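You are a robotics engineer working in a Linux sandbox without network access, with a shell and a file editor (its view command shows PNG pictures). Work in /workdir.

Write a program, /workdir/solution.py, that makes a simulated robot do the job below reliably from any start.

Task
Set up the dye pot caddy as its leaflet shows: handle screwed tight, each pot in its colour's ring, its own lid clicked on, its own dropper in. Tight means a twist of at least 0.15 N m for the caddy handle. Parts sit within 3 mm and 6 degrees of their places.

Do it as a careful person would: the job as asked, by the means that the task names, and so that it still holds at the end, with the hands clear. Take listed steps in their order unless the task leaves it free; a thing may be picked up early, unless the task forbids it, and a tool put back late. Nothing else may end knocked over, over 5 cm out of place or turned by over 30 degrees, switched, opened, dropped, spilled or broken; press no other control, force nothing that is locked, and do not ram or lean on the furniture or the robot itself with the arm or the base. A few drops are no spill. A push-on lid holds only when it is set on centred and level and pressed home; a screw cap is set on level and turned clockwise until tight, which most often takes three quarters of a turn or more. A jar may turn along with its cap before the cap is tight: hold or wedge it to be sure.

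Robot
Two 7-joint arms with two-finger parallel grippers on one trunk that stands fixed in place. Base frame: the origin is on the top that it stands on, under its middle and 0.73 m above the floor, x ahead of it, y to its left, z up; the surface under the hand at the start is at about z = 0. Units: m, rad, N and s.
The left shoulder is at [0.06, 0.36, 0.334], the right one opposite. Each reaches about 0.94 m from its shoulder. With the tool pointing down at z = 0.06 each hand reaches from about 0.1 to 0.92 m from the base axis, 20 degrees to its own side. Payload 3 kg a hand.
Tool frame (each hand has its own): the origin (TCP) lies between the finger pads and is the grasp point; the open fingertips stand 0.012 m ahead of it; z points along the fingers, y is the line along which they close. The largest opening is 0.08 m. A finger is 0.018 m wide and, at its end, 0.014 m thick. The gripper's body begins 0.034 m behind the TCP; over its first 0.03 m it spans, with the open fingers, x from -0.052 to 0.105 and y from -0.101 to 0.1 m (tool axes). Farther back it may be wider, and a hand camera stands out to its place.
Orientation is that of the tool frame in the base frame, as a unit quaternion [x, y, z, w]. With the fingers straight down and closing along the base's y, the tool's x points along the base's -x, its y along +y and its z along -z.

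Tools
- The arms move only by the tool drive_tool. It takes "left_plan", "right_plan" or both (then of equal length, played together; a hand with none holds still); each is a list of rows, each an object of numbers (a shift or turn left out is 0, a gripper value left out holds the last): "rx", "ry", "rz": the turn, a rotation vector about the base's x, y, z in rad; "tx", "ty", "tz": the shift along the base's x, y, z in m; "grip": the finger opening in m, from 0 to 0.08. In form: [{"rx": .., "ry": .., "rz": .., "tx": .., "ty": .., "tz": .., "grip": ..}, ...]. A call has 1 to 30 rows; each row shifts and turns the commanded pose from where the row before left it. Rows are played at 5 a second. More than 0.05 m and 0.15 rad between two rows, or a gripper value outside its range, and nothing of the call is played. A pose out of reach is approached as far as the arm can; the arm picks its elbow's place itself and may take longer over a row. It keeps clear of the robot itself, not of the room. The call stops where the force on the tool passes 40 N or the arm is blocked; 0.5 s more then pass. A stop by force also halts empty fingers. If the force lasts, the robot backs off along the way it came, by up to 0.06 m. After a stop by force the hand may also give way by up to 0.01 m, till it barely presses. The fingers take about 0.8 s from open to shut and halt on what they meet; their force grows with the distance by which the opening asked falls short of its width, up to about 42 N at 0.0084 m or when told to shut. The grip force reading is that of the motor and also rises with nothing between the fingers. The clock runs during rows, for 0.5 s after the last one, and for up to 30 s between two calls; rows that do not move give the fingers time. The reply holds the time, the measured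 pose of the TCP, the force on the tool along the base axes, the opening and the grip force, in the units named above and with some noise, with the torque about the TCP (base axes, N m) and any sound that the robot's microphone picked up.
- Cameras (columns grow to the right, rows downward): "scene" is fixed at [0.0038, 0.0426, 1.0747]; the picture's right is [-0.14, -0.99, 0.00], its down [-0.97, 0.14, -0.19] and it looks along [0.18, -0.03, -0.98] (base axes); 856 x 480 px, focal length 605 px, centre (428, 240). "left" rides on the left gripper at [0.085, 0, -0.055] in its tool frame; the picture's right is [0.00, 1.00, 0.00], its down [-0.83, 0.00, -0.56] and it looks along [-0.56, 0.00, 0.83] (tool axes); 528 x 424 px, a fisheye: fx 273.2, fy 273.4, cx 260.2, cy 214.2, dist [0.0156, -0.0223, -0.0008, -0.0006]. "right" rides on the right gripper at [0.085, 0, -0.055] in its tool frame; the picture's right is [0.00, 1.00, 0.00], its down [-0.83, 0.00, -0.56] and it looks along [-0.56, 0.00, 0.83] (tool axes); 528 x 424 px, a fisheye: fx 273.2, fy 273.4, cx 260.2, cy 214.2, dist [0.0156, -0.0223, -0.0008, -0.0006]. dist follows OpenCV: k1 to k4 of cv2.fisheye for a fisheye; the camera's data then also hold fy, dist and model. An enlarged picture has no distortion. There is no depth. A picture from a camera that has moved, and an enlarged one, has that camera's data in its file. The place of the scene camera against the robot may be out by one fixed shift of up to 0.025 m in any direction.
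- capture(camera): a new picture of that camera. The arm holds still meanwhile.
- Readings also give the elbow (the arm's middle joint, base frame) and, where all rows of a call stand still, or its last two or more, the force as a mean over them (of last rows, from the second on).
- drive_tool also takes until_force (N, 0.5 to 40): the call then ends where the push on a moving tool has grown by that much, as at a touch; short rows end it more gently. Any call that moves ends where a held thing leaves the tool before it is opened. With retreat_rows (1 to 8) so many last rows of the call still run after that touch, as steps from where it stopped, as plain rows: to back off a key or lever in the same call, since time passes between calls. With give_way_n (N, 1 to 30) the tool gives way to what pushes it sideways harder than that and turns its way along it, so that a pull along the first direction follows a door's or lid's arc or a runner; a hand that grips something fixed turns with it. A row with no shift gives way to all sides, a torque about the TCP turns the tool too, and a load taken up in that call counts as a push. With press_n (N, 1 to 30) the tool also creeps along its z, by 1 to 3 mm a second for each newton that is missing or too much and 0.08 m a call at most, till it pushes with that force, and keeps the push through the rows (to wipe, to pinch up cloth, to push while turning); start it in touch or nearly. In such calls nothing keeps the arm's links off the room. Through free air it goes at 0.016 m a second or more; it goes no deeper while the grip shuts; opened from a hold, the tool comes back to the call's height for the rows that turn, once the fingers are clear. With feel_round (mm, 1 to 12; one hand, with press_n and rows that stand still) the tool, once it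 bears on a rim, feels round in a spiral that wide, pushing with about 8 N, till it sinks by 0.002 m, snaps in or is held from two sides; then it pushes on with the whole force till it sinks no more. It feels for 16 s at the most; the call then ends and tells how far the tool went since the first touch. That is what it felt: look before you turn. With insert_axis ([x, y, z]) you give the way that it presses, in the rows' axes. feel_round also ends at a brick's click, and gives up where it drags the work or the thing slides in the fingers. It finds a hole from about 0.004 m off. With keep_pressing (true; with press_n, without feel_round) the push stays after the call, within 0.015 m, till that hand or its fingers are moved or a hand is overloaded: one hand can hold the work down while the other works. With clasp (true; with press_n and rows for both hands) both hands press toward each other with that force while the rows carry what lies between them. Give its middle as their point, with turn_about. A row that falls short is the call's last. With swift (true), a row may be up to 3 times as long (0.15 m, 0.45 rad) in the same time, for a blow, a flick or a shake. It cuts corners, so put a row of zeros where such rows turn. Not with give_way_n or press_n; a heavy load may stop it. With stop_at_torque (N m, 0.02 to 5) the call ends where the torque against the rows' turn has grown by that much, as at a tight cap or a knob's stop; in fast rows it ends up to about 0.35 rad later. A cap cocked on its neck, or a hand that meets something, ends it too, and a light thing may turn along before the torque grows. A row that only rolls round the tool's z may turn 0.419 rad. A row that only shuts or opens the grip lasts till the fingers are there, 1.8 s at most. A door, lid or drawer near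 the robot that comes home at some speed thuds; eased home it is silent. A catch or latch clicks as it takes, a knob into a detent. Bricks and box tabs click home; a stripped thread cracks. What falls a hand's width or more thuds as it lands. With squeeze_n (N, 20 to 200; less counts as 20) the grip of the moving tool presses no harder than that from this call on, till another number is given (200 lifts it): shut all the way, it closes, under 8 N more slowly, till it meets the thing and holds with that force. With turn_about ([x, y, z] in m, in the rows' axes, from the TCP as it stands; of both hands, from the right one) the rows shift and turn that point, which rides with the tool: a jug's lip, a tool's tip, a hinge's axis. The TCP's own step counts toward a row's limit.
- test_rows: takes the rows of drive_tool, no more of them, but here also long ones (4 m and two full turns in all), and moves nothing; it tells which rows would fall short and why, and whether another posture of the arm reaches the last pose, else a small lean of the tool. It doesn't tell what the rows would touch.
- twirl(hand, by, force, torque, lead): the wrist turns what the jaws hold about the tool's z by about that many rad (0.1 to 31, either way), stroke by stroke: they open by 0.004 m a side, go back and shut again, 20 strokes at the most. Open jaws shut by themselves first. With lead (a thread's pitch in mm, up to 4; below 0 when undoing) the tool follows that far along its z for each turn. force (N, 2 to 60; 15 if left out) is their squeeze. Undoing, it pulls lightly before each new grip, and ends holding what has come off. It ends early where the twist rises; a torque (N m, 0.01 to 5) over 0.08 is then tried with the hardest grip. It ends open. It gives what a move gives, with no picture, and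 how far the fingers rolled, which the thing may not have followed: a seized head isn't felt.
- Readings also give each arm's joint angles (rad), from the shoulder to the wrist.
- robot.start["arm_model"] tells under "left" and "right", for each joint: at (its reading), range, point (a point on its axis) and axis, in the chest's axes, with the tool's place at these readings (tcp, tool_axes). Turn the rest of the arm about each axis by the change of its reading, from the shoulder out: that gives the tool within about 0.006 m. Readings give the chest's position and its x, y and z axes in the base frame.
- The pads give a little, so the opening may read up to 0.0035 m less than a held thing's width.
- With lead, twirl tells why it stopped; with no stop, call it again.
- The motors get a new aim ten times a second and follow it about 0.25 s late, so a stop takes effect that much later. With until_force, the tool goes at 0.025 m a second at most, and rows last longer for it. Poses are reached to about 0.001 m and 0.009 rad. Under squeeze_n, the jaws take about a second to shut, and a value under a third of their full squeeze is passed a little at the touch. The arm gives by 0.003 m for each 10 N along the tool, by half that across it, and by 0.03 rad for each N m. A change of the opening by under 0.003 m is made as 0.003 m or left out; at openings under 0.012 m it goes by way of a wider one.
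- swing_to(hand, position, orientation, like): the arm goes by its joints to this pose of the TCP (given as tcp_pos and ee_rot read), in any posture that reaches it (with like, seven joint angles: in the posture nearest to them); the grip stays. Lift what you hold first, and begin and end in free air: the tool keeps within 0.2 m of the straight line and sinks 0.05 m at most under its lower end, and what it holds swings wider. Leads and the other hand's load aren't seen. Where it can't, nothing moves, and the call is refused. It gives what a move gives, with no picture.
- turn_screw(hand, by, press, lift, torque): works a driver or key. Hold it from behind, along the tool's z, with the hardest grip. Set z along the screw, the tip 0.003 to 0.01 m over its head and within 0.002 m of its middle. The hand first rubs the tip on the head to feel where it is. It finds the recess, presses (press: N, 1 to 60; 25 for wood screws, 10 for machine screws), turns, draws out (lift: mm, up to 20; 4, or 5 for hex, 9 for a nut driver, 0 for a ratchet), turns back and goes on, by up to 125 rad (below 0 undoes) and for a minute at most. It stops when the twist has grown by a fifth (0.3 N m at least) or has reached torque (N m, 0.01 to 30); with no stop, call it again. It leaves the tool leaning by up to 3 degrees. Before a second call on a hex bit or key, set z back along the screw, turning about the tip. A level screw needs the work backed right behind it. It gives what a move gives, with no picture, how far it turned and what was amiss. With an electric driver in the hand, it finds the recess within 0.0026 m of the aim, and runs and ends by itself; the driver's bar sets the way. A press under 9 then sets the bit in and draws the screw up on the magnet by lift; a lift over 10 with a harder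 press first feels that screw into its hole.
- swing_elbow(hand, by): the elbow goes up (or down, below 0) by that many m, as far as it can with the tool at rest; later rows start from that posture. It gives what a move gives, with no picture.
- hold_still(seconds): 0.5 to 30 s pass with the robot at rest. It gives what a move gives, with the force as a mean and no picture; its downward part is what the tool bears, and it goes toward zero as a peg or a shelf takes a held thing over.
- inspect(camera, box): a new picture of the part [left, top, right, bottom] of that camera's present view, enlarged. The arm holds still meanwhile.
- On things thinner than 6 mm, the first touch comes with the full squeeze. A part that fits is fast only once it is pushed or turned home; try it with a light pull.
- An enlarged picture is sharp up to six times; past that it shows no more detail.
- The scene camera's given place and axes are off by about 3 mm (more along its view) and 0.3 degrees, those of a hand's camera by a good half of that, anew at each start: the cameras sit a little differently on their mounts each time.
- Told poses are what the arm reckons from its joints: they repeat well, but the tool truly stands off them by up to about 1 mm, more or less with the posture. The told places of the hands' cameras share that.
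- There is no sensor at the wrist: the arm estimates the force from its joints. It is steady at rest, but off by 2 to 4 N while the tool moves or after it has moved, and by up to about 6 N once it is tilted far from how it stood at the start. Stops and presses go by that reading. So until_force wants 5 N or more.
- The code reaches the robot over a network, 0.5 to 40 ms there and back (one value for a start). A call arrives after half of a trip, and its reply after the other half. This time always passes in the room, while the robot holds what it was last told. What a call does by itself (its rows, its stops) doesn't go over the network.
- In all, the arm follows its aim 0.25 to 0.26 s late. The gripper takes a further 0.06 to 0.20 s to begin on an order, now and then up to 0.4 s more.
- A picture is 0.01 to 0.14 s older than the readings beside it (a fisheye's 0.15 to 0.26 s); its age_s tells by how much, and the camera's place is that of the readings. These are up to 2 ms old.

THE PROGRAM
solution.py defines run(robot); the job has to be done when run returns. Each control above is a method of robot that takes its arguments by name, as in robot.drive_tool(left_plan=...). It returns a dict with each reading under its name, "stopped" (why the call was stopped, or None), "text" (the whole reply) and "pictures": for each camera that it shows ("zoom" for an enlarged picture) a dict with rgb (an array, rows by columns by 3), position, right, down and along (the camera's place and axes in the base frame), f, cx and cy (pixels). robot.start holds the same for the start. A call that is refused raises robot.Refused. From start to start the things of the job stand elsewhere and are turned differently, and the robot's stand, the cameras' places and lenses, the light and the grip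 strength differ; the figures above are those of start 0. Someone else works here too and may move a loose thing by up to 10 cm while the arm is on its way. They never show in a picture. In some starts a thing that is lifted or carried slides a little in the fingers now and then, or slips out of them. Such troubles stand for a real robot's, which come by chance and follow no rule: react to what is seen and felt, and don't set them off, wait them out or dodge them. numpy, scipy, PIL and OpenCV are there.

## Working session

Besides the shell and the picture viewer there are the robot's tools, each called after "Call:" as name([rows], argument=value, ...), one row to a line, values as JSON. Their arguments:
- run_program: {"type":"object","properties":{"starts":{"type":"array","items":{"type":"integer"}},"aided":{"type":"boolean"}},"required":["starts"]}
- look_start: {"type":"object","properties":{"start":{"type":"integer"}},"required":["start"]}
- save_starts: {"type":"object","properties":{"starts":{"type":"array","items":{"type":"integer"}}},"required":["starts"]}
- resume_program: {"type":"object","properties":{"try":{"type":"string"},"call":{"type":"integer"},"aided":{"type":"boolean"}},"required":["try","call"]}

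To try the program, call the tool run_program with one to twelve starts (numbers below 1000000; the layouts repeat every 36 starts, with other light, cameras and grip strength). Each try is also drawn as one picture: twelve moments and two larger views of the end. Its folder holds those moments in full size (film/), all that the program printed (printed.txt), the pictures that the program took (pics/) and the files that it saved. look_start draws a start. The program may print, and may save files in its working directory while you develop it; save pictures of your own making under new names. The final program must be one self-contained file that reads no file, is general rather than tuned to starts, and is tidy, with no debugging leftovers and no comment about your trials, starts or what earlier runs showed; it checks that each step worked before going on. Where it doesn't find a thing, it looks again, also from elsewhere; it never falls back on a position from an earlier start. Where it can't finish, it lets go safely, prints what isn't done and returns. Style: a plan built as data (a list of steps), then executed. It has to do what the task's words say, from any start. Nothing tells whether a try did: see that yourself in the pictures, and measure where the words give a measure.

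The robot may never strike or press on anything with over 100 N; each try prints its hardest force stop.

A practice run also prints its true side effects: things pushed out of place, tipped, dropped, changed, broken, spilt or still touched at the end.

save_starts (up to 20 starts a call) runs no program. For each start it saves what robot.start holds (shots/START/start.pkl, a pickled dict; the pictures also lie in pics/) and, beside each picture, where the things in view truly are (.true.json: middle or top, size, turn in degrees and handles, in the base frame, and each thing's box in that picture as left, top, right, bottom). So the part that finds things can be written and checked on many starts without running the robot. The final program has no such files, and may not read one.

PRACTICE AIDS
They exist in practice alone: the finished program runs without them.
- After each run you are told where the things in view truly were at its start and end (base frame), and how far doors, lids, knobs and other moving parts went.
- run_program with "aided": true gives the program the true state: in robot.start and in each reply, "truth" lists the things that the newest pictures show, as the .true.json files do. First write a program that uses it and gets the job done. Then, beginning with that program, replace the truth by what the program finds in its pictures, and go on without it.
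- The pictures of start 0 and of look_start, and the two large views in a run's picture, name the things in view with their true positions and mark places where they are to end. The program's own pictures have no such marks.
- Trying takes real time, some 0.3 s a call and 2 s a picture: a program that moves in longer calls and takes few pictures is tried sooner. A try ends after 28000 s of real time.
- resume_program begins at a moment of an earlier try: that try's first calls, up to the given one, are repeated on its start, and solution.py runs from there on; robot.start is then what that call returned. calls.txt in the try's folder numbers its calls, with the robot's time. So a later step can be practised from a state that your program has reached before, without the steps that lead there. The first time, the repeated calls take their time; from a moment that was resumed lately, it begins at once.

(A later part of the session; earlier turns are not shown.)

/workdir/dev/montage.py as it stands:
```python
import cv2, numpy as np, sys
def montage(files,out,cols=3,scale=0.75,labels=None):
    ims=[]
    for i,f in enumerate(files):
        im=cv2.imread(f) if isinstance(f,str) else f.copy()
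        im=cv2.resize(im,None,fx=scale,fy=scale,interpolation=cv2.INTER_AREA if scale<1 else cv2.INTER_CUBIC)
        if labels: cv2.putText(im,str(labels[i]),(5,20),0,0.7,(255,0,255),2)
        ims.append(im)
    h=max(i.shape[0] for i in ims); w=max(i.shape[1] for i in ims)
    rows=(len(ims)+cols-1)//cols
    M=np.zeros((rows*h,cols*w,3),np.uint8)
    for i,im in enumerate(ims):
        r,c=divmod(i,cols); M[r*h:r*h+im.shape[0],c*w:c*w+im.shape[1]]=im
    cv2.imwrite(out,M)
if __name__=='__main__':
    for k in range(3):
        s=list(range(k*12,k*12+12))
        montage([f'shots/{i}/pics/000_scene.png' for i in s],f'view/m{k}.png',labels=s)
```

View /workdir/view/m0.png

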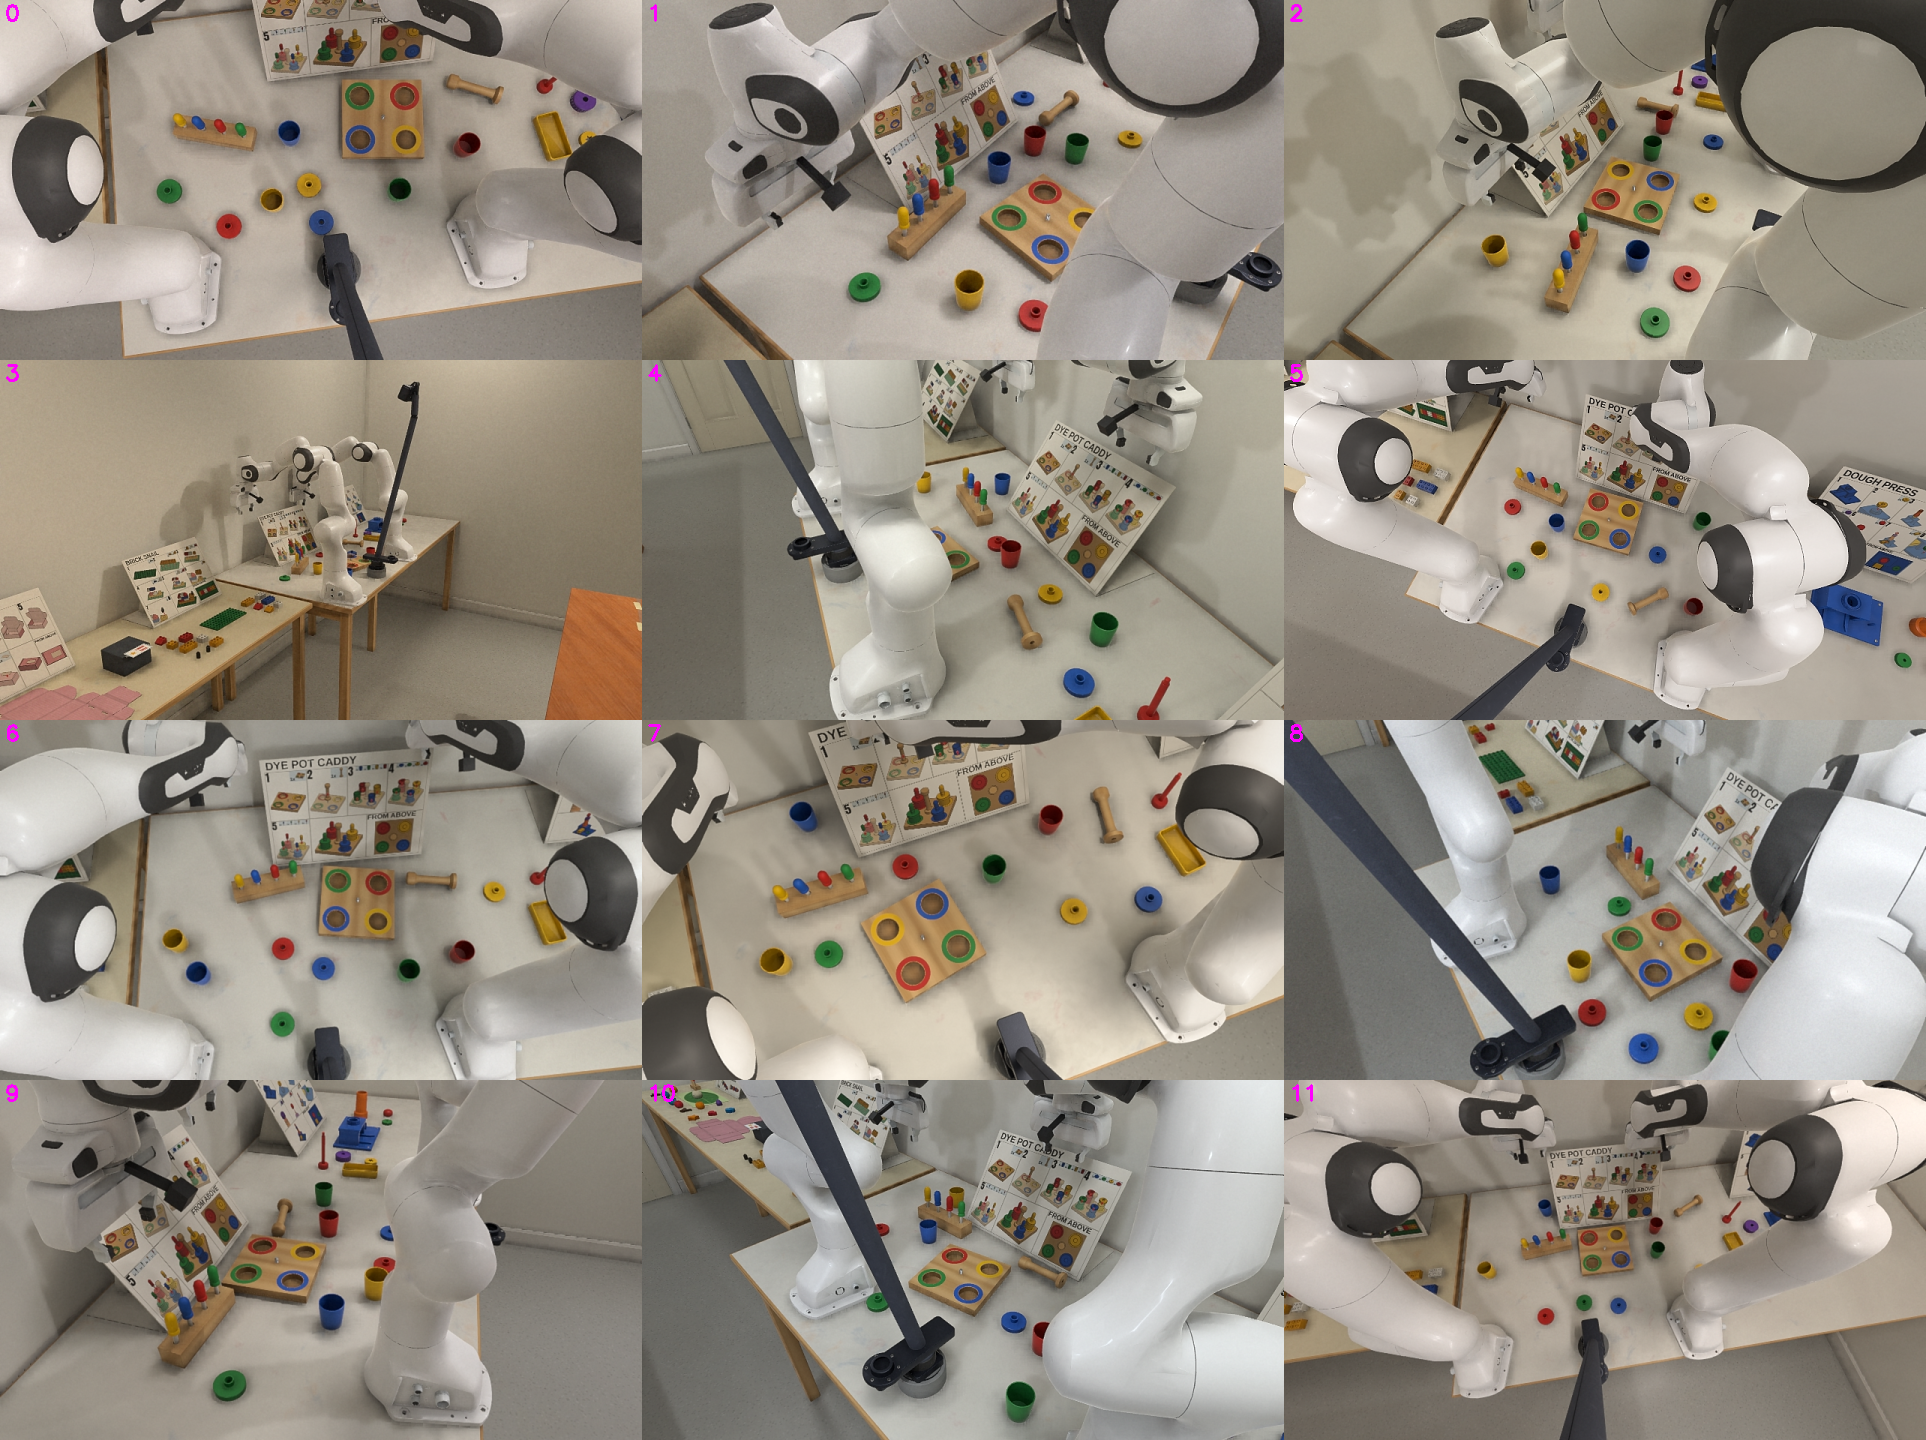

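View /workdir/view/m1.png

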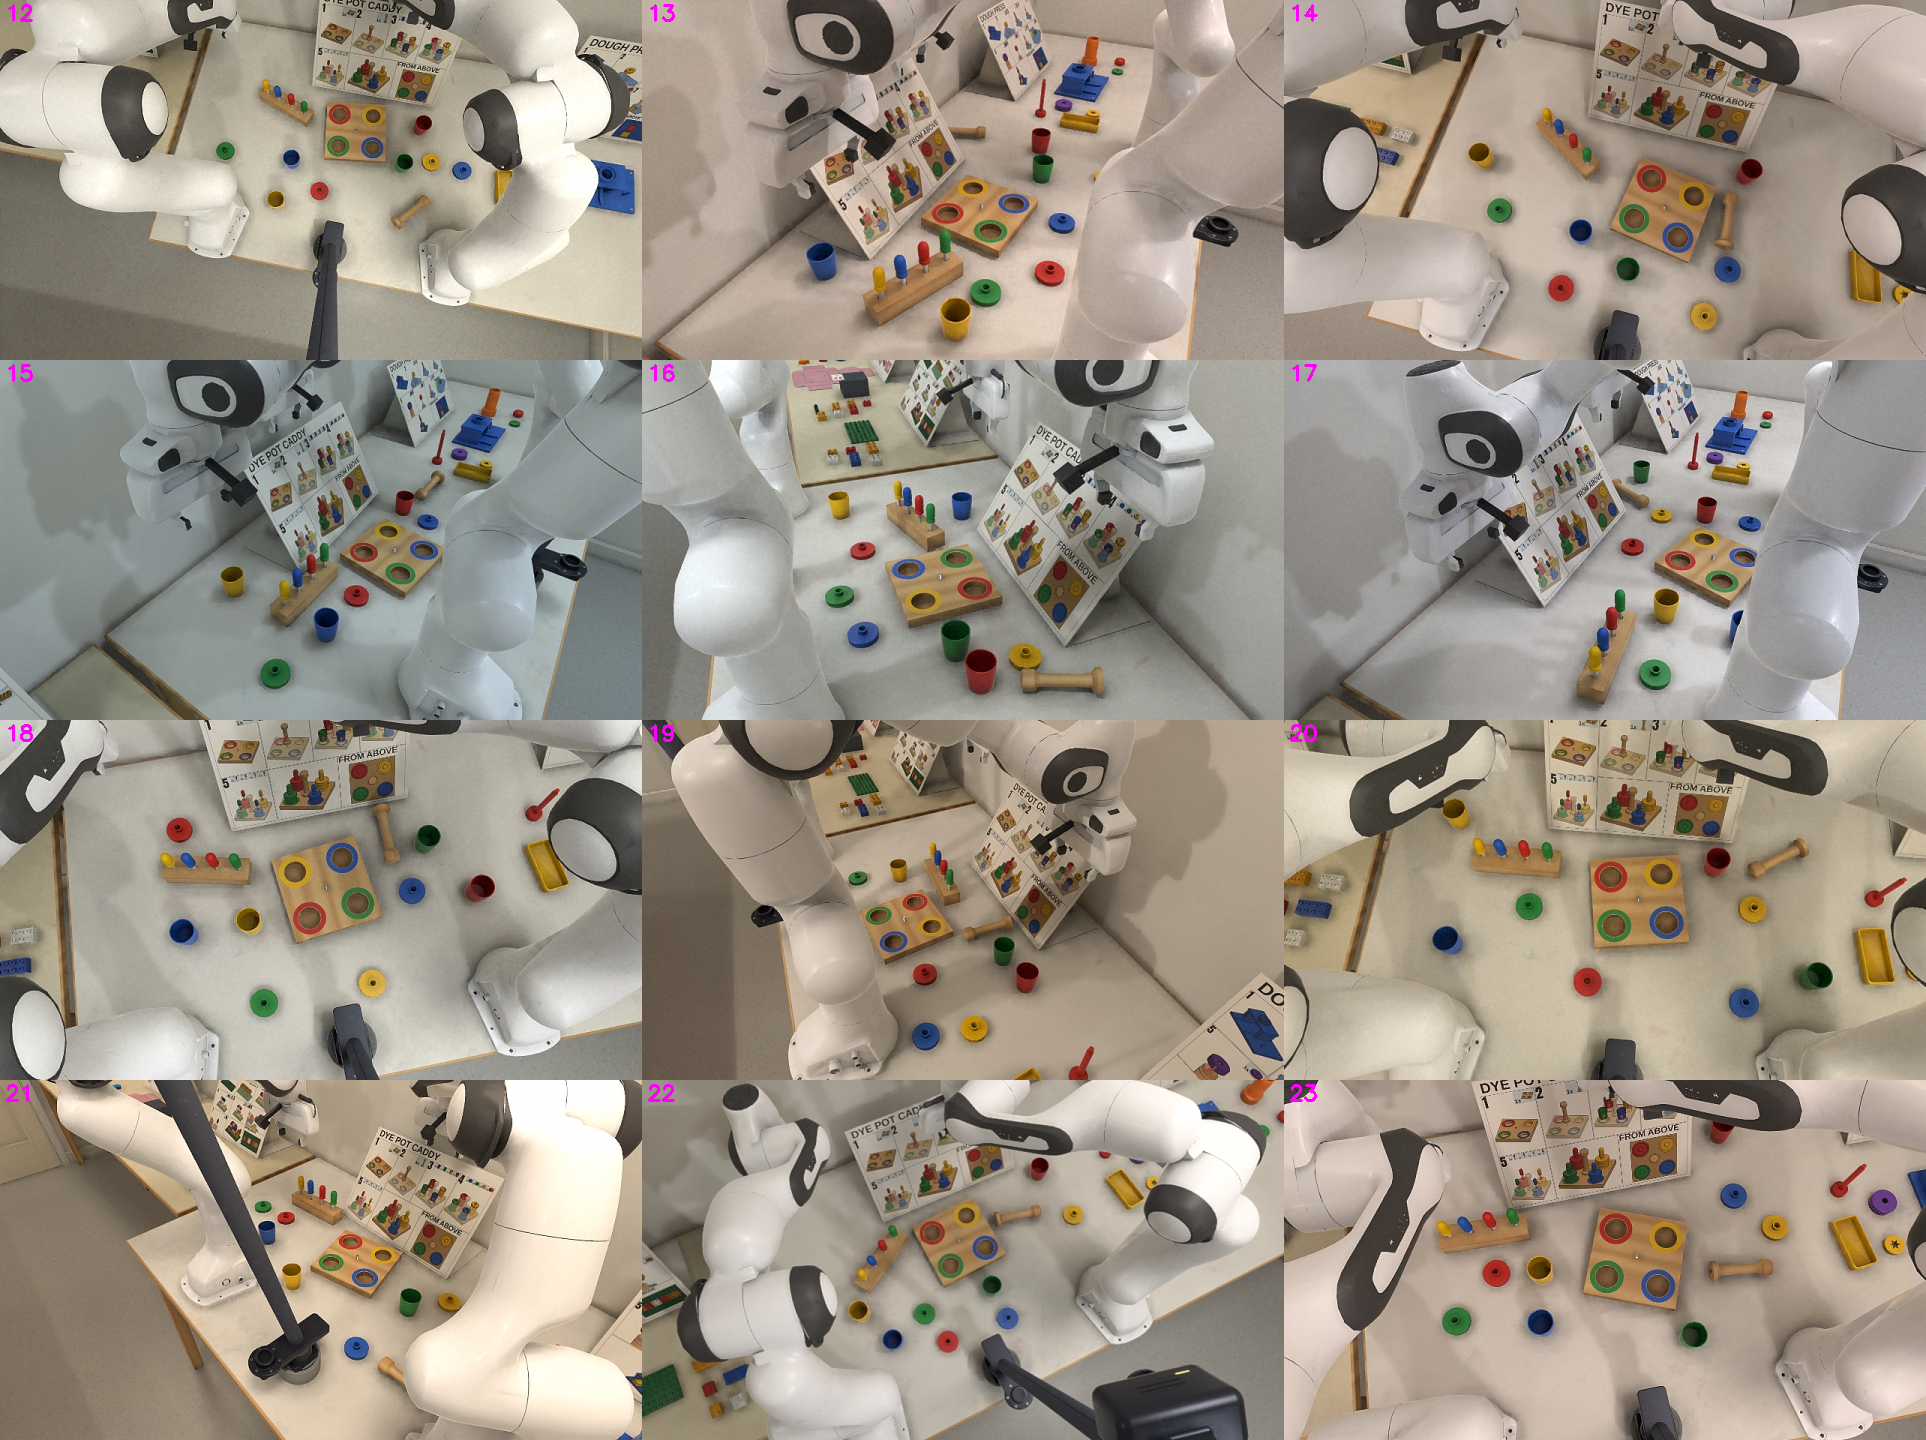

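View /workdir/view/m2.png

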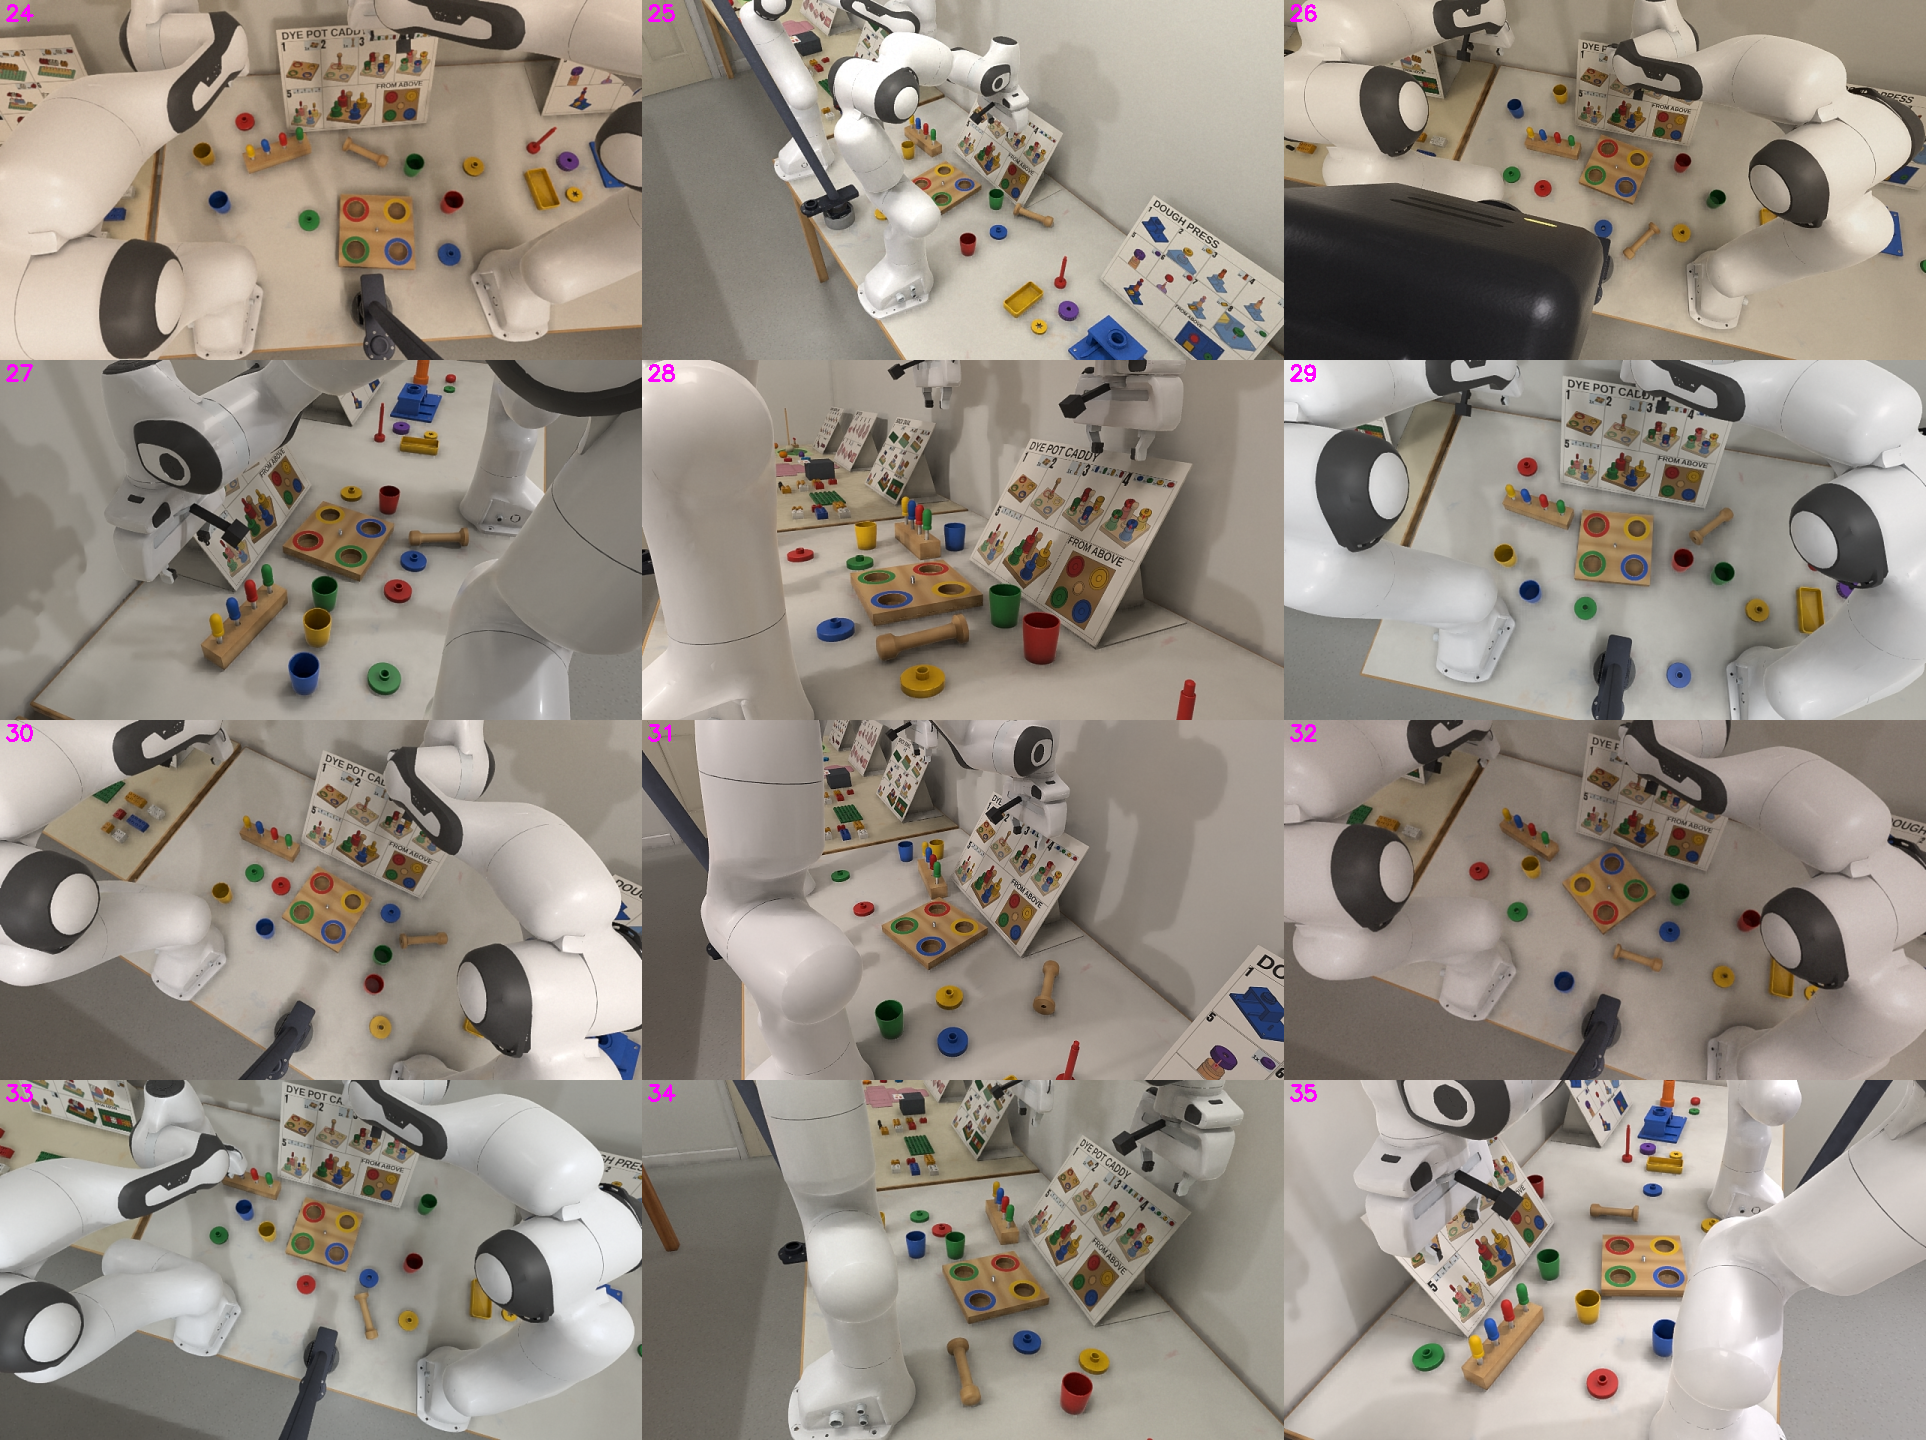

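```bash
cd /workdir; python3 - <<'E'
import json, numpy as np, collections
D=collections.defaultdict(list)
for s in range(36):
    seen={}
    for c in ['scene','left','right']:
        for t in json.load(open(f'shots/{s}/pics/000_{c}.true.json'))['things']:
            seen[(t['name'],tuple(t['centre']))]=t
    for t in seen.values(): D[t['name']].append(t)
    g=lambda n:[(t['centre'][:2],t['yaw']) for t in seen.values() if t['name']==n]
    print(s,'caddy',g('pot caddy'),'handle',g('caddy handle'),'block',g('dropper block'),'leaf',g('dye pot caddy leaflet'),len(g('dye pot')),len(g('pot lid')))
for n,L in D.items():
    C=np.array([t['centre'] for t in L]);S=np.array([t['size'] for t in L])
    print(n,len(L),C.min(0),C.max(0),S.min(0),S.max(0),set(t['tilt'] for t in L), set(k for t in L for k in t)-{'name','centre','size','yaw','tilt','foot_top_z','box'})
E
```

```text
0 caddy [([0.341, -0.159], 172.0)] handle [([0.387, -0.393], 63.0)] block [([0.36, 0.246], -108.0)] leaf [([0.576, -0.103], -90.0)] 4 4
1 caddy [([0.283, 0.049], 170.0)] handle [([0.463, -0.306], 85.0)] block [([0.476, 0.195], -89.0)] leaf [([0.624, -0.01], -90.0)] 4 4
2 caddy [([0.365, -0.023], -84.0)] handle [([0.447, -0.393], 0.0)] block [([0.392, 0.238], -81.0)] leaf [([0.612, -0.074], -92.0)] 4 4
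3 caddy [([0.193, -0.091], -17.0)] handle [([0.348, -0.43], 3.0)] block [([0.403, 0.111], -73.0)] leaf [([0.599, -0.071], -94.0)] 4 3
4 caddy [([0.204, -0.062], 102.0)] handle [([0.325, -0.345], 77.0)] block [([0.426, 0.123], -94.0)] leaf [([0.617, -0.13], -88.0)] 4 3
5 caddy [([0.389, 0.015], -87.0)] handle [([0.175, -0.198], -45.0)] block [([0.419, 0.283], -95.0)] leaf [([0.608, -0.019], -90.0)] 4 4
6 caddy [([0.396, -0.119], 171.0)] handle [([0.44, -0.325], 79.0)] block [([0.467, 0.116], -81.0)] leaf [([0.624, -0.11], -90.0)] 4 4
7 caddy [([0.289, 0.104], 12.0)] handle [([0.428, -0.388], -11.0)] block [([0.461, 0.282], -92.0)] leaf [([0.617, -0.026], -90.0)] 4 4
8 caddy [([0.35, 0.09], -90.0)] handle [([0.462, -0.258], 84.0)] block [([0.435, 0.337], -93.0)] leaf [([0.624, 0.092], -90.0)] 4 4
9 caddy [([0.385, 0.132], -178.0)] handle [([0.44, -0.057], 100.0)] block [([0.469, 0.354], -96.0)] leaf [([0.625, 0.171], -90.0)] 4 3
10 caddy [([0.266, 0.155], -77.0)] handle [([0.428, 0.017], 92.0)] block [([0.418, 0.384], -87.0)] leaf [([0.574, 0.14], -90.0)] 4 4
11 caddy [([0.353, -0.092], -91.0)] handle [([0.501, -0.473], 115.0)] block [([0.396, 0.13], -83.0)] leaf [([0.574, -0.137], -91.0)] 4 3
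12 caddy [([0.387, -0.014], -82.0)] handle [([0.162, -0.228], -42.0)] block [([0.435, 0.228], -111.0)] leaf [([0.626, -0.05], -90.0)] 4 4
13 caddy [([0.38, 0.058], -95.0)] handle [([0.579, -0.243], -155.0)] block [([0.397, 0.313], -114.0)] leaf [([0.617, 0.078], -90.0)] 4 4
14 caddy [([0.331, -0.034], -100.0)] handle [([0.34, -0.186], 0.0)] block [([0.429, 0.233], -123.0)] leaf [([0.626, 0.001], -90.0)] 4 4
15 caddy [([0.283, 0.094], -98.0)] handle [([0.326, -0.241], 86.0)] block [([0.394, 0.325], -93.0)] leaf [([0.541, 0.073], -89.0)] 3 3
16 caddy [([0.369, -0.099], -178.0)] handle [([0.479, -0.416], 158.0)] block [([0.37, 0.129], -72.0)] leaf [([0.62, -0.128], -88.0)] 4 4
17 caddy [([0.225, -0.012], -104.0)] handle [([0.525, -0.2], 161.0)] block [([0.325, 0.339], -83.0)] leaf [([0.603, 0.076], -90.0)] 4 4
18 caddy [([0.333, -0.014], 7.0)] handle [([0.429, -0.173], 180.0)] block [([0.423, 0.238], -103.0)] leaf [([0.611, -0.036], -89.0)] 4 4
19 caddy [([0.243, -0.09], -85.0)] handle [([0.434, -0.207], 174.0)] block [([0.402, 0.034], -93.0)] leaf [([0.624, -0.11], -90.0)] 3 4
20 caddy [([0.368, -0.016], -81.0)] handle [([0.489, -0.312], 121.0)] block [([0.435, 0.254], -90.0)] leaf [([0.624, -0.01], -90.0)] 4 4
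21 caddy [([0.337, 0.143], -76.0)] handle [([0.139, -0.192], 91.0)] block [([0.424, 0.421], -83.0)] leaf [([0.574, 0.14], -90.0)] 4 4
22 caddy [([0.362, -0.055], -88.0)] handle [([0.356, -0.243], -103.0)] block [([0.406, 0.162], -60.0)] leaf [([0.602, -0.101], -92.0)] 4 4
23 caddy [([0.347, -0.038], -112.0)] handle [([0.279, -0.253], -96.0)] block [([0.464, 0.276], -91.0)] leaf [([0.613, 0.009], -89.0)] 4 4
24 caddy [([0.199, -0.037], -96.0)] handle [([0.428, -0.034], -120.0)] block [([0.443, 0.222], -73.0)] leaf [([0.616, -0.016], -89.0)] 4 4
25 caddy [([0.37, -0.071], 8.0)] handle [([0.534, -0.377], -63.0)] block [([0.454, 0.205], -86.0)] leaf [([0.624, -0.11], -90.0)] 4 4
26 caddy [([0.335, 0.01], -100.0)] handle [([0.103, -0.115], 146.0)] block [([0.37, 0.244], -92.0)] leaf [([0.574, -0.013], -90.0)] 4 4
27 caddy [([0.378, -0.116], -98.0)] handle [([0.163, -0.189], 20.0)] block [([0.462, 0.188], -103.0)] leaf [([0.625, -0.097], -90.0)] 4 4
28 caddy [([0.352, -0.086], -92.0)] handle [([0.297, -0.279], 179.0)] block [([0.453, 0.181], -90.0)] leaf [([0.623, -0.176], -90.0)] 4 4
29 caddy [([0.312, 0.057], -84.0)] handle [([0.424, -0.193], -41.0)] block [([0.378, 0.284], -98.0)] leaf [([0.574, 0.04], -90.0)] 4 4
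30 caddy [([0.346, 0.095], -93.0)] handle [([0.401, -0.196], -55.0)] block [([0.446, 0.362], -87.0)] leaf [([0.605, 0.076], -88.0)] 4 4
31 caddy [([0.378, -0.039], -73.0)] handle [([0.524, -0.331], 46.0)] block [([0.467, 0.202], -98.0)] leaf [([0.624, -0.01], -90.0)] 3 4
32 caddy [([0.374, 0.109], 57.0)] handle [([0.204, -0.035], -89.0)] block [([0.452, 0.395], -105.0)] leaf [([0.624, 0.063], -90.0)] 4 4
33 caddy [([0.363, 0.092], -92.0)] handle [([0.145, -0.096], -151.0)] block [([0.466, 0.373], -92.0)] leaf [([0.615, 0.092], -90.0)] 4 4
34 caddy [([0.362, -0.123], -86.0)] handle [([0.226, -0.365], -93.0)] block [([0.471, 0.14], -94.0)] leaf [([0.625, -0.093], -89.0)] 4 4
35 caddy [([0.241, -0.026], -163.0)] handle [([0.369, -0.202], 7.0)] block [([0.44, 0.287], -99.0)] leaf [([0.615, 0.079], -92.0)] 4 4
pot caddy 36 [ 0.193 -0.159  0.019] [0.396 0.155 0.019] [0.196 0.196 0.038] [0.196 0.196 0.038] {0} set()
dye pot 141 [ 0.076 -0.469  0.029] [0.647 0.446 0.029] [0.052 0.051 0.058] [0.052 0.051 0.058] {0} set()
dropper 144 [ 0.316 -0.039  0.058] [0.48  0.491 0.058] [0.021 0.021 0.106] [0.021 0.021 0.106] {2} set()
caddy handle 36 [ 0.103 -0.473  0.02 ] [0.579 0.017 0.02 ] [0.044 0.044 0.134] [0.044 0.044 0.134] {92} set()
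pot lid 139 [ 0.022 -0.518  0.011] [0.572 0.56  0.011] [0.058 0.058 0.022] [0.058 0.058 0.022] {0} set()
dye pot caddy leaflet 36 [ 0.541 -0.176  0.133] [0.626 0.171 0.133] [0.42  0.193 0.265] [0.42  0.193 0.265] {0} set()
dropper block 36 [0.325 0.034 0.02 ] [0.476 0.421 0.02 ] [0.19 0.05 0.04] [0.19 0.05 0.04] {0} set()
plunger 3 [ 0.42  -0.625  0.063] [ 0.42  -0.625  0.063] [0.035 0.035 0.125] [0.035 0.035 0.125] {0} set()
white two-by-three brick 3 [0.303 0.651 0.012] [0.353 0.751 0.012] [0.048 0.032 0.023] [0.048 0.032 0.023] {0} set()
```

```bash
cd /workdir; cat > dev/layouts.py <<'E'
import json, numpy as np, cv2, sys
sys.path.insert(0,'dev')
from montage import montage
def things(s):
    seen={}
    for c in ['scene','left','right']:
        for t in json.load(open(f'/workdir/shots/{s}/pics/000_{c}.true.json'))['things']:
            seen[(t['name'],tuple(t['centre']))]=t
    return list(seen.values())
def draw(s):
    S=240; im=np.full((230,320,3),255,np.uint8)
    px=lambda p:(int(160-p[1]*S),int(205-p[0]*S))
    for y in (.36,-.36): cv2.circle(im,px((.06,y)),int(.09*S),(150,150,150),-1)
    cv2.circle(im,px((0,0)),int(.045*S),(0,0,0),-1)
    for t in things(s):
        c=np.array(t['centre'][:2]);a=np.radians(t['yaw']);u=np.array([np.cos(a),np.sin(a)]);v=np.array([-u[1],u[0]])
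        n=t['name']
        if n in('dye pot','pot lid','dropper'):
            cv2.circle(im,px(c),int(t['size'][0]/2*S),{'dye pot':(0,0,255),'pot lid':(255,0,0),'dropper':(0,150,0)}[n],-1)
        else:
            sx,sy=t['size'][:2]
            if n=='caddy handle': sx=.134
            cv2.polylines(im,[np.array([px(c+i*u*sx/2+j*v*sy/2) for i,j in((1,1),(1,-1),(-1,-1),(-1,1))])],True,(0,100,200) if n=='caddy handle' else (0,0,0),1)
    return im
if __name__=='__main__':
    montage([draw(s) for s in range(36)],'view/layouts.png',cols=6,scale=1,labels=list(range(36)))
E
python3 dev/layouts.py
cat > solution.py <<'E'
import numpy as np, time
from scipy.spatial.transform import Rotation as Rot
def run(robot):
    print([a for a in dir(robot) if not a.startswith('_')])
    r=robot.start
    print(r['truth'] if 'truth' in r else None)
    t=time.time()
    r=robot.inspect(camera='right',box=[100,100,528,424]); print(r['text']); print({k:{a:(b if a!='rgb' else b.shape) for a,b in v.items()} for k,v in r['pictures'].items()}, time.time()-t)
    t=time.time()
    r=robot.drive_tool(left_plan=[{'tz':.02}]*5,right_plan=[{'tz':.02}]*5); print(r['text'],list(r.keys()),list(r['pictures']), time.time()-t)
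    t=time.time()
    r=robot.drive_tool(right_plan=[{'tx':-.02}]*5); print(r['text'],list(r['pictures']), time.time()-t)
    t=time.time()
    r=robot.capture(camera='right'); print(r['text'],list(r['pictures']), time.time()-t)
    r=robot.inspect(camera='scene',box=[570,70,700,160]); print(r['text']); print({k:{a:(b if a!='rgb' else b.shape) for a,b in v.items()} for k,v in r['pictures'].items()})
    r=robot.inspect(camera='scene',box=[330,0,590,130])
    r=robot.inspect(camera='right',box=[100,200,528,424])
    r=robot.test_rows(right_plan=[{'tx':-.2},{'ty':.8},{'rz':3.0}]); print(r)
    t=time.time()
    r=robot.swing_to(hand='right',position=[.35,-.35,.2],orientation=[0,1,0,0]); print(r['text'],list(r['pictures']), time.time()-t)
    r=robot.capture(camera='right')
    r=robot.inspect(camera='right',box=[160,60,360,220])
    r=robot.hold_still(seconds=.5); print(r['text'])
E
```

```text
(no output)
```

View /workdir/view/layouts.png

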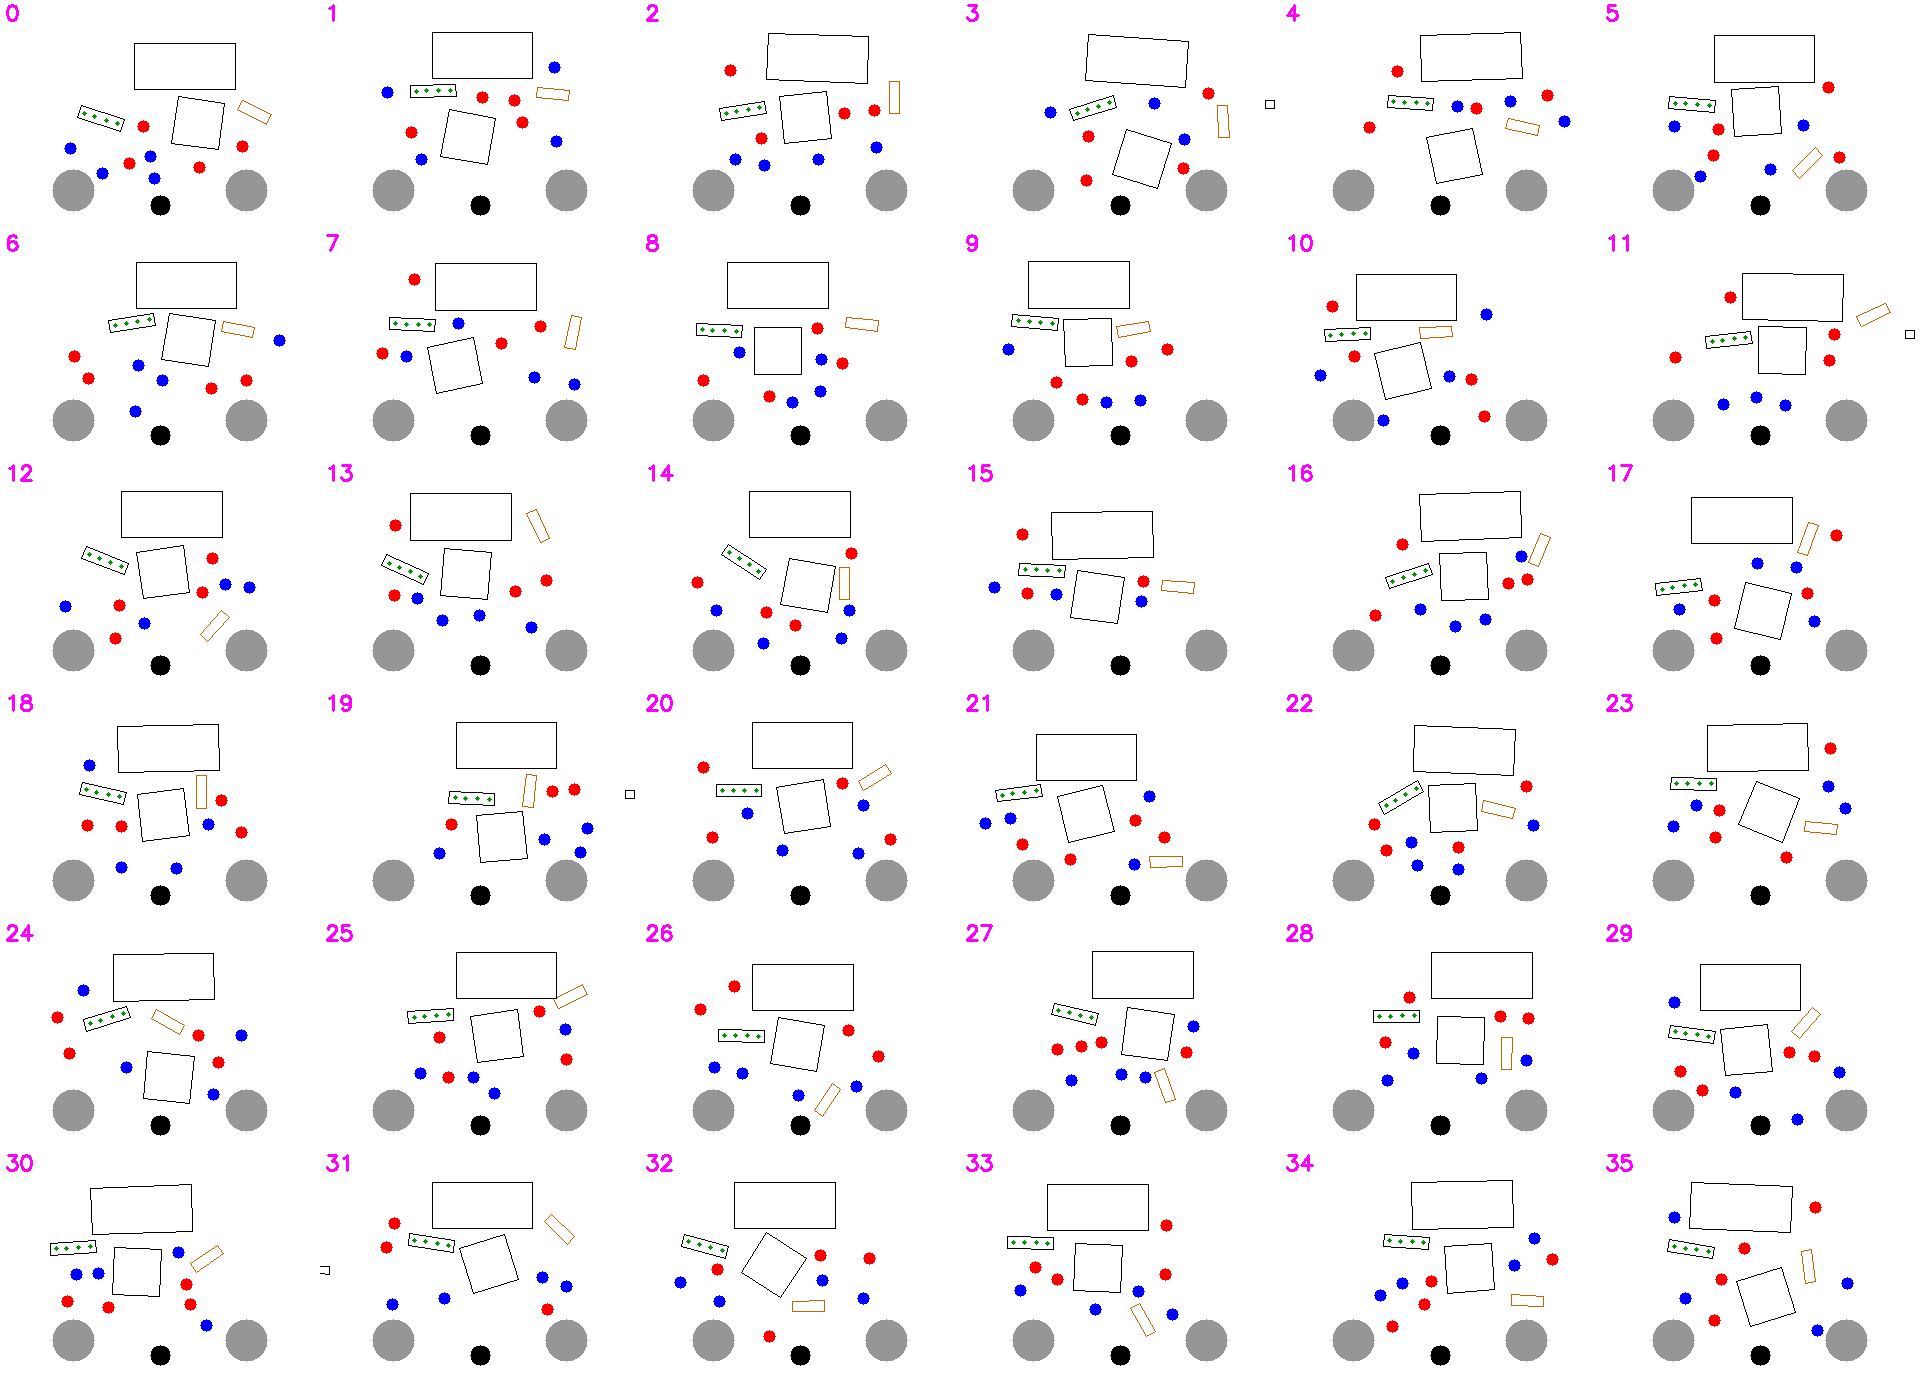

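Call:
run_program(starts=[0], aided=true)

```text
start 0: the program ran to its end; ended at 6 s after 12 calls; force stops 0; side effects: none; picture: runs/005_start0/film.png
truly, at the start (base frame, m): pot caddy middle [0.341, -0.159, 0.019], turned 172.0 degrees; dye pot middle [0.242, -0.342, 0.029], turned 66.0 degrees; dropper middle [0.354, 0.223, 0.058], turned -108.0 degrees; dye pot middle [0.174, 0.129, 0.029], turned -117.0 degrees; dropper middle [0.382, 0.314, 0.058], turned -108.0 degrees; dye pot middle [0.158, -0.164, 0.029], turned 115.0 degrees; dropper middle [0.339, 0.177, 0.058], turned -108.0 degrees; dye pot middle [0.328, 0.069, 0.029], turned -75.0 degrees; dropper middle [0.368, 0.271, 0.058], turned -108.0 degrees; caddy handle middle [0.387, -0.393, 0.02], turned 63.0 degrees; pot lid middle [0.133, 0.24, 0.011], turned -135.0 degrees; pot lid middle [0.204, 0.041, 0.011], turned -83.0 degrees; pot lid middle [0.236, 0.373, 0.011], turned -150.0 degrees; pot lid middle [0.111, 0.024, 0.011], turned 32.0 degrees; dye pot caddy leaflet middle [0.576, -0.103, 0.133], turned -90.0 degrees; dropper block middle [0.36, 0.246, 0.02], turned -108.0 degrees
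truly, at the end (base frame, m): pot caddy middle [0.341, -0.159, 0.019], turned 172.0 degrees; dye pot middle [0.242, -0.342, 0.029], turned 66.0 degrees; dropper middle [0.354, 0.223, 0.058], turned -108.0 degrees; dye pot middle [0.174, 0.129, 0.029], turned -117.0 degrees; dropper middle [0.382, 0.314, 0.058], turned -108.0 degrees; dye pot middle [0.158, -0.164, 0.029], turned 115.0 degrees; dropper middle [0.339, 0.177, 0.058], turned -108.0 degrees; dye pot middle [0.328, 0.069, 0.029], turned -75.0 degrees; dropper middle [0.368, 0.271, 0.058], turned -108.0 degrees; caddy handle middle [0.387, -0.393, 0.02], turned 63.0 degrees; pot lid middle [0.133, 0.24, 0.011], turned -135.0 degrees; pot lid middle [0.204, 0.041, 0.011], turned -83.0 degrees; pot lid middle [0.236, 0.373, 0.011], turned -150.0 degrees; pot lid middle [0.111, 0.024, 0.011], turned 32.0 degrees; plunger middle [0.37, -0.575, 0.063], turned 90.0 degrees; catch tray middle [0.24, -0.56, 0.013], turned -84.0 degrees
ndle', 'centre': [0.387, -0.393, 0.02], 'size': [0.044, 0.044, 0.134], 'yaw': 63.0, 'tilt': 92, 'foot_top_z': [-0.005, 0.044]}, {'name': 'pot lid', 'centre': [0.133, 0.24, 0.011], 'size': [0.058, 0.058, 0.022], 'yaw': -135.0, 'tilt': 0, 'foot_top_z': [0.0, 0.022]}, {'name': 'pot lid', 'centre': [0.204, 0.041, 0.011], 'size': [0.058, 0.058, 0.022], 'yaw': -83.0, 'tilt': 0, 'foot_top_z': [0.0, 0.022]}, {'name': 'pot lid', 'centre': [0.236, 0.373, 0.011], 'size': [0.058, 0.058, 0.022], 'yaw': -150.0, 'tilt': 0, 'foot_top_z': [0.0, 0.022]}, {'name': 'pot lid', 'centre': [0.111, 0.024, 0.011], 'size': [0.058, 0.058, 0.022], 'yaw': 32.0, 'tilt': 0, 'foot_top_z': [0.0, 0.022]}, {'name': 'dye pot caddy leaflet', 'centre': [0.576, -0.103, 0.133], 'size': [0.42, 0.193, 0.265], 'yaw': -90.0, 'tilt':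 0, 'foot_top_z': [0.0, 0.265]}, {'name': 'dropper block', 'centre': [0.36, 0.246, 0.02], 'size': [0.19, 0.05, 0.04], 'yaw': -108.0, 'tilt': 0, 'foot_top_z': [0.0, 0.04]}], 'pictures': {}}
time: 5.1
left_tcp_pos: [0.5727, 0.2992, 0.3494]
left_ee_rot: [0.0, 1.0, 0.0, 0.001]
left_force: [-1.1, -1.6, -0.7]
left_wrist_torque: [0.04, -0.16, 0.15]
left_finger_gap: 0.08
left_grasp_force: 0.0
left_joint angles: [0.082, -0.106, 0.035, 2.149, 0.003, 1.1, 0.115]
left_elbow: [0.108, 0.3531, 0.6569]
right_tcp_pos: [0.35, -0.3506, 0.2]
right_ee_rot: [0.001, 1.0, 0.0, 0.0]
right_force: [-0.9, 2.4, 1.3]
right_wrist_torque: [-0.03, 0.01, 0.06]
right_finger_gap: 0.08
right_grasp_force: 0.0
right_joint angles: [-0.89, -1.08, 1.11, 2.943, 1.026, 1.176, -0.695]
right_elbow: [-0.0472, -0.1098, 0.5149]
chest position: [0.0, -0.0001, 0.334]
chest axes: [[1.0, 0.0, 0.0], [0.0, 1.0, 0.0], [0.0, 0.0, 1.0]] [] 2.3454227447509766
time: 6.1
left_tcp_pos: [0.5727, 0.2993, 0.3493]
left_ee_rot: [0.0, 1.0, 0.0, 0.001]
left_force: [-1.1, -1.6, -0.7]
left_mean force: [-1.08, -1.62, -0.66]
left_wrist_torque: [0.04, -0.16, 0.16]
left_finger_gap: 0.08
left_grasp_force: 0.1
left_joint angles: [0.082, -0.106, 0.035, 2.149, 0.005, 1.1, 0.115]
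left_elbow: [0.108, 0.3531, 0.6569]
right_tcp_pos: [0.35, -0.3502, 0.2001]
right_ee_rot: [0.001, 1.0, 0.0, -0.001]
right_force: [-0.9, 2.3, 1.3]
right_mean force: [-0.88, 2.29, 1.33]
right_wrist_torque: [-0.01, 0.01, 0.08]
right_finger_gap: 0.08
right_grasp_force: 0.1
right_joint angles: [-0.888, -1.08, 1.11, 2.941, 1.026, 1.176, -0.693]
right_elbow: [-0.0469, -0.111, 0.515]
chest position: [0.0, -0.0001, 0.334]
chest axes: [[1.0, 0.0, 0.0], [0.0, 1.0, 0.0], [0.0, 0.0, 1.0]]
```

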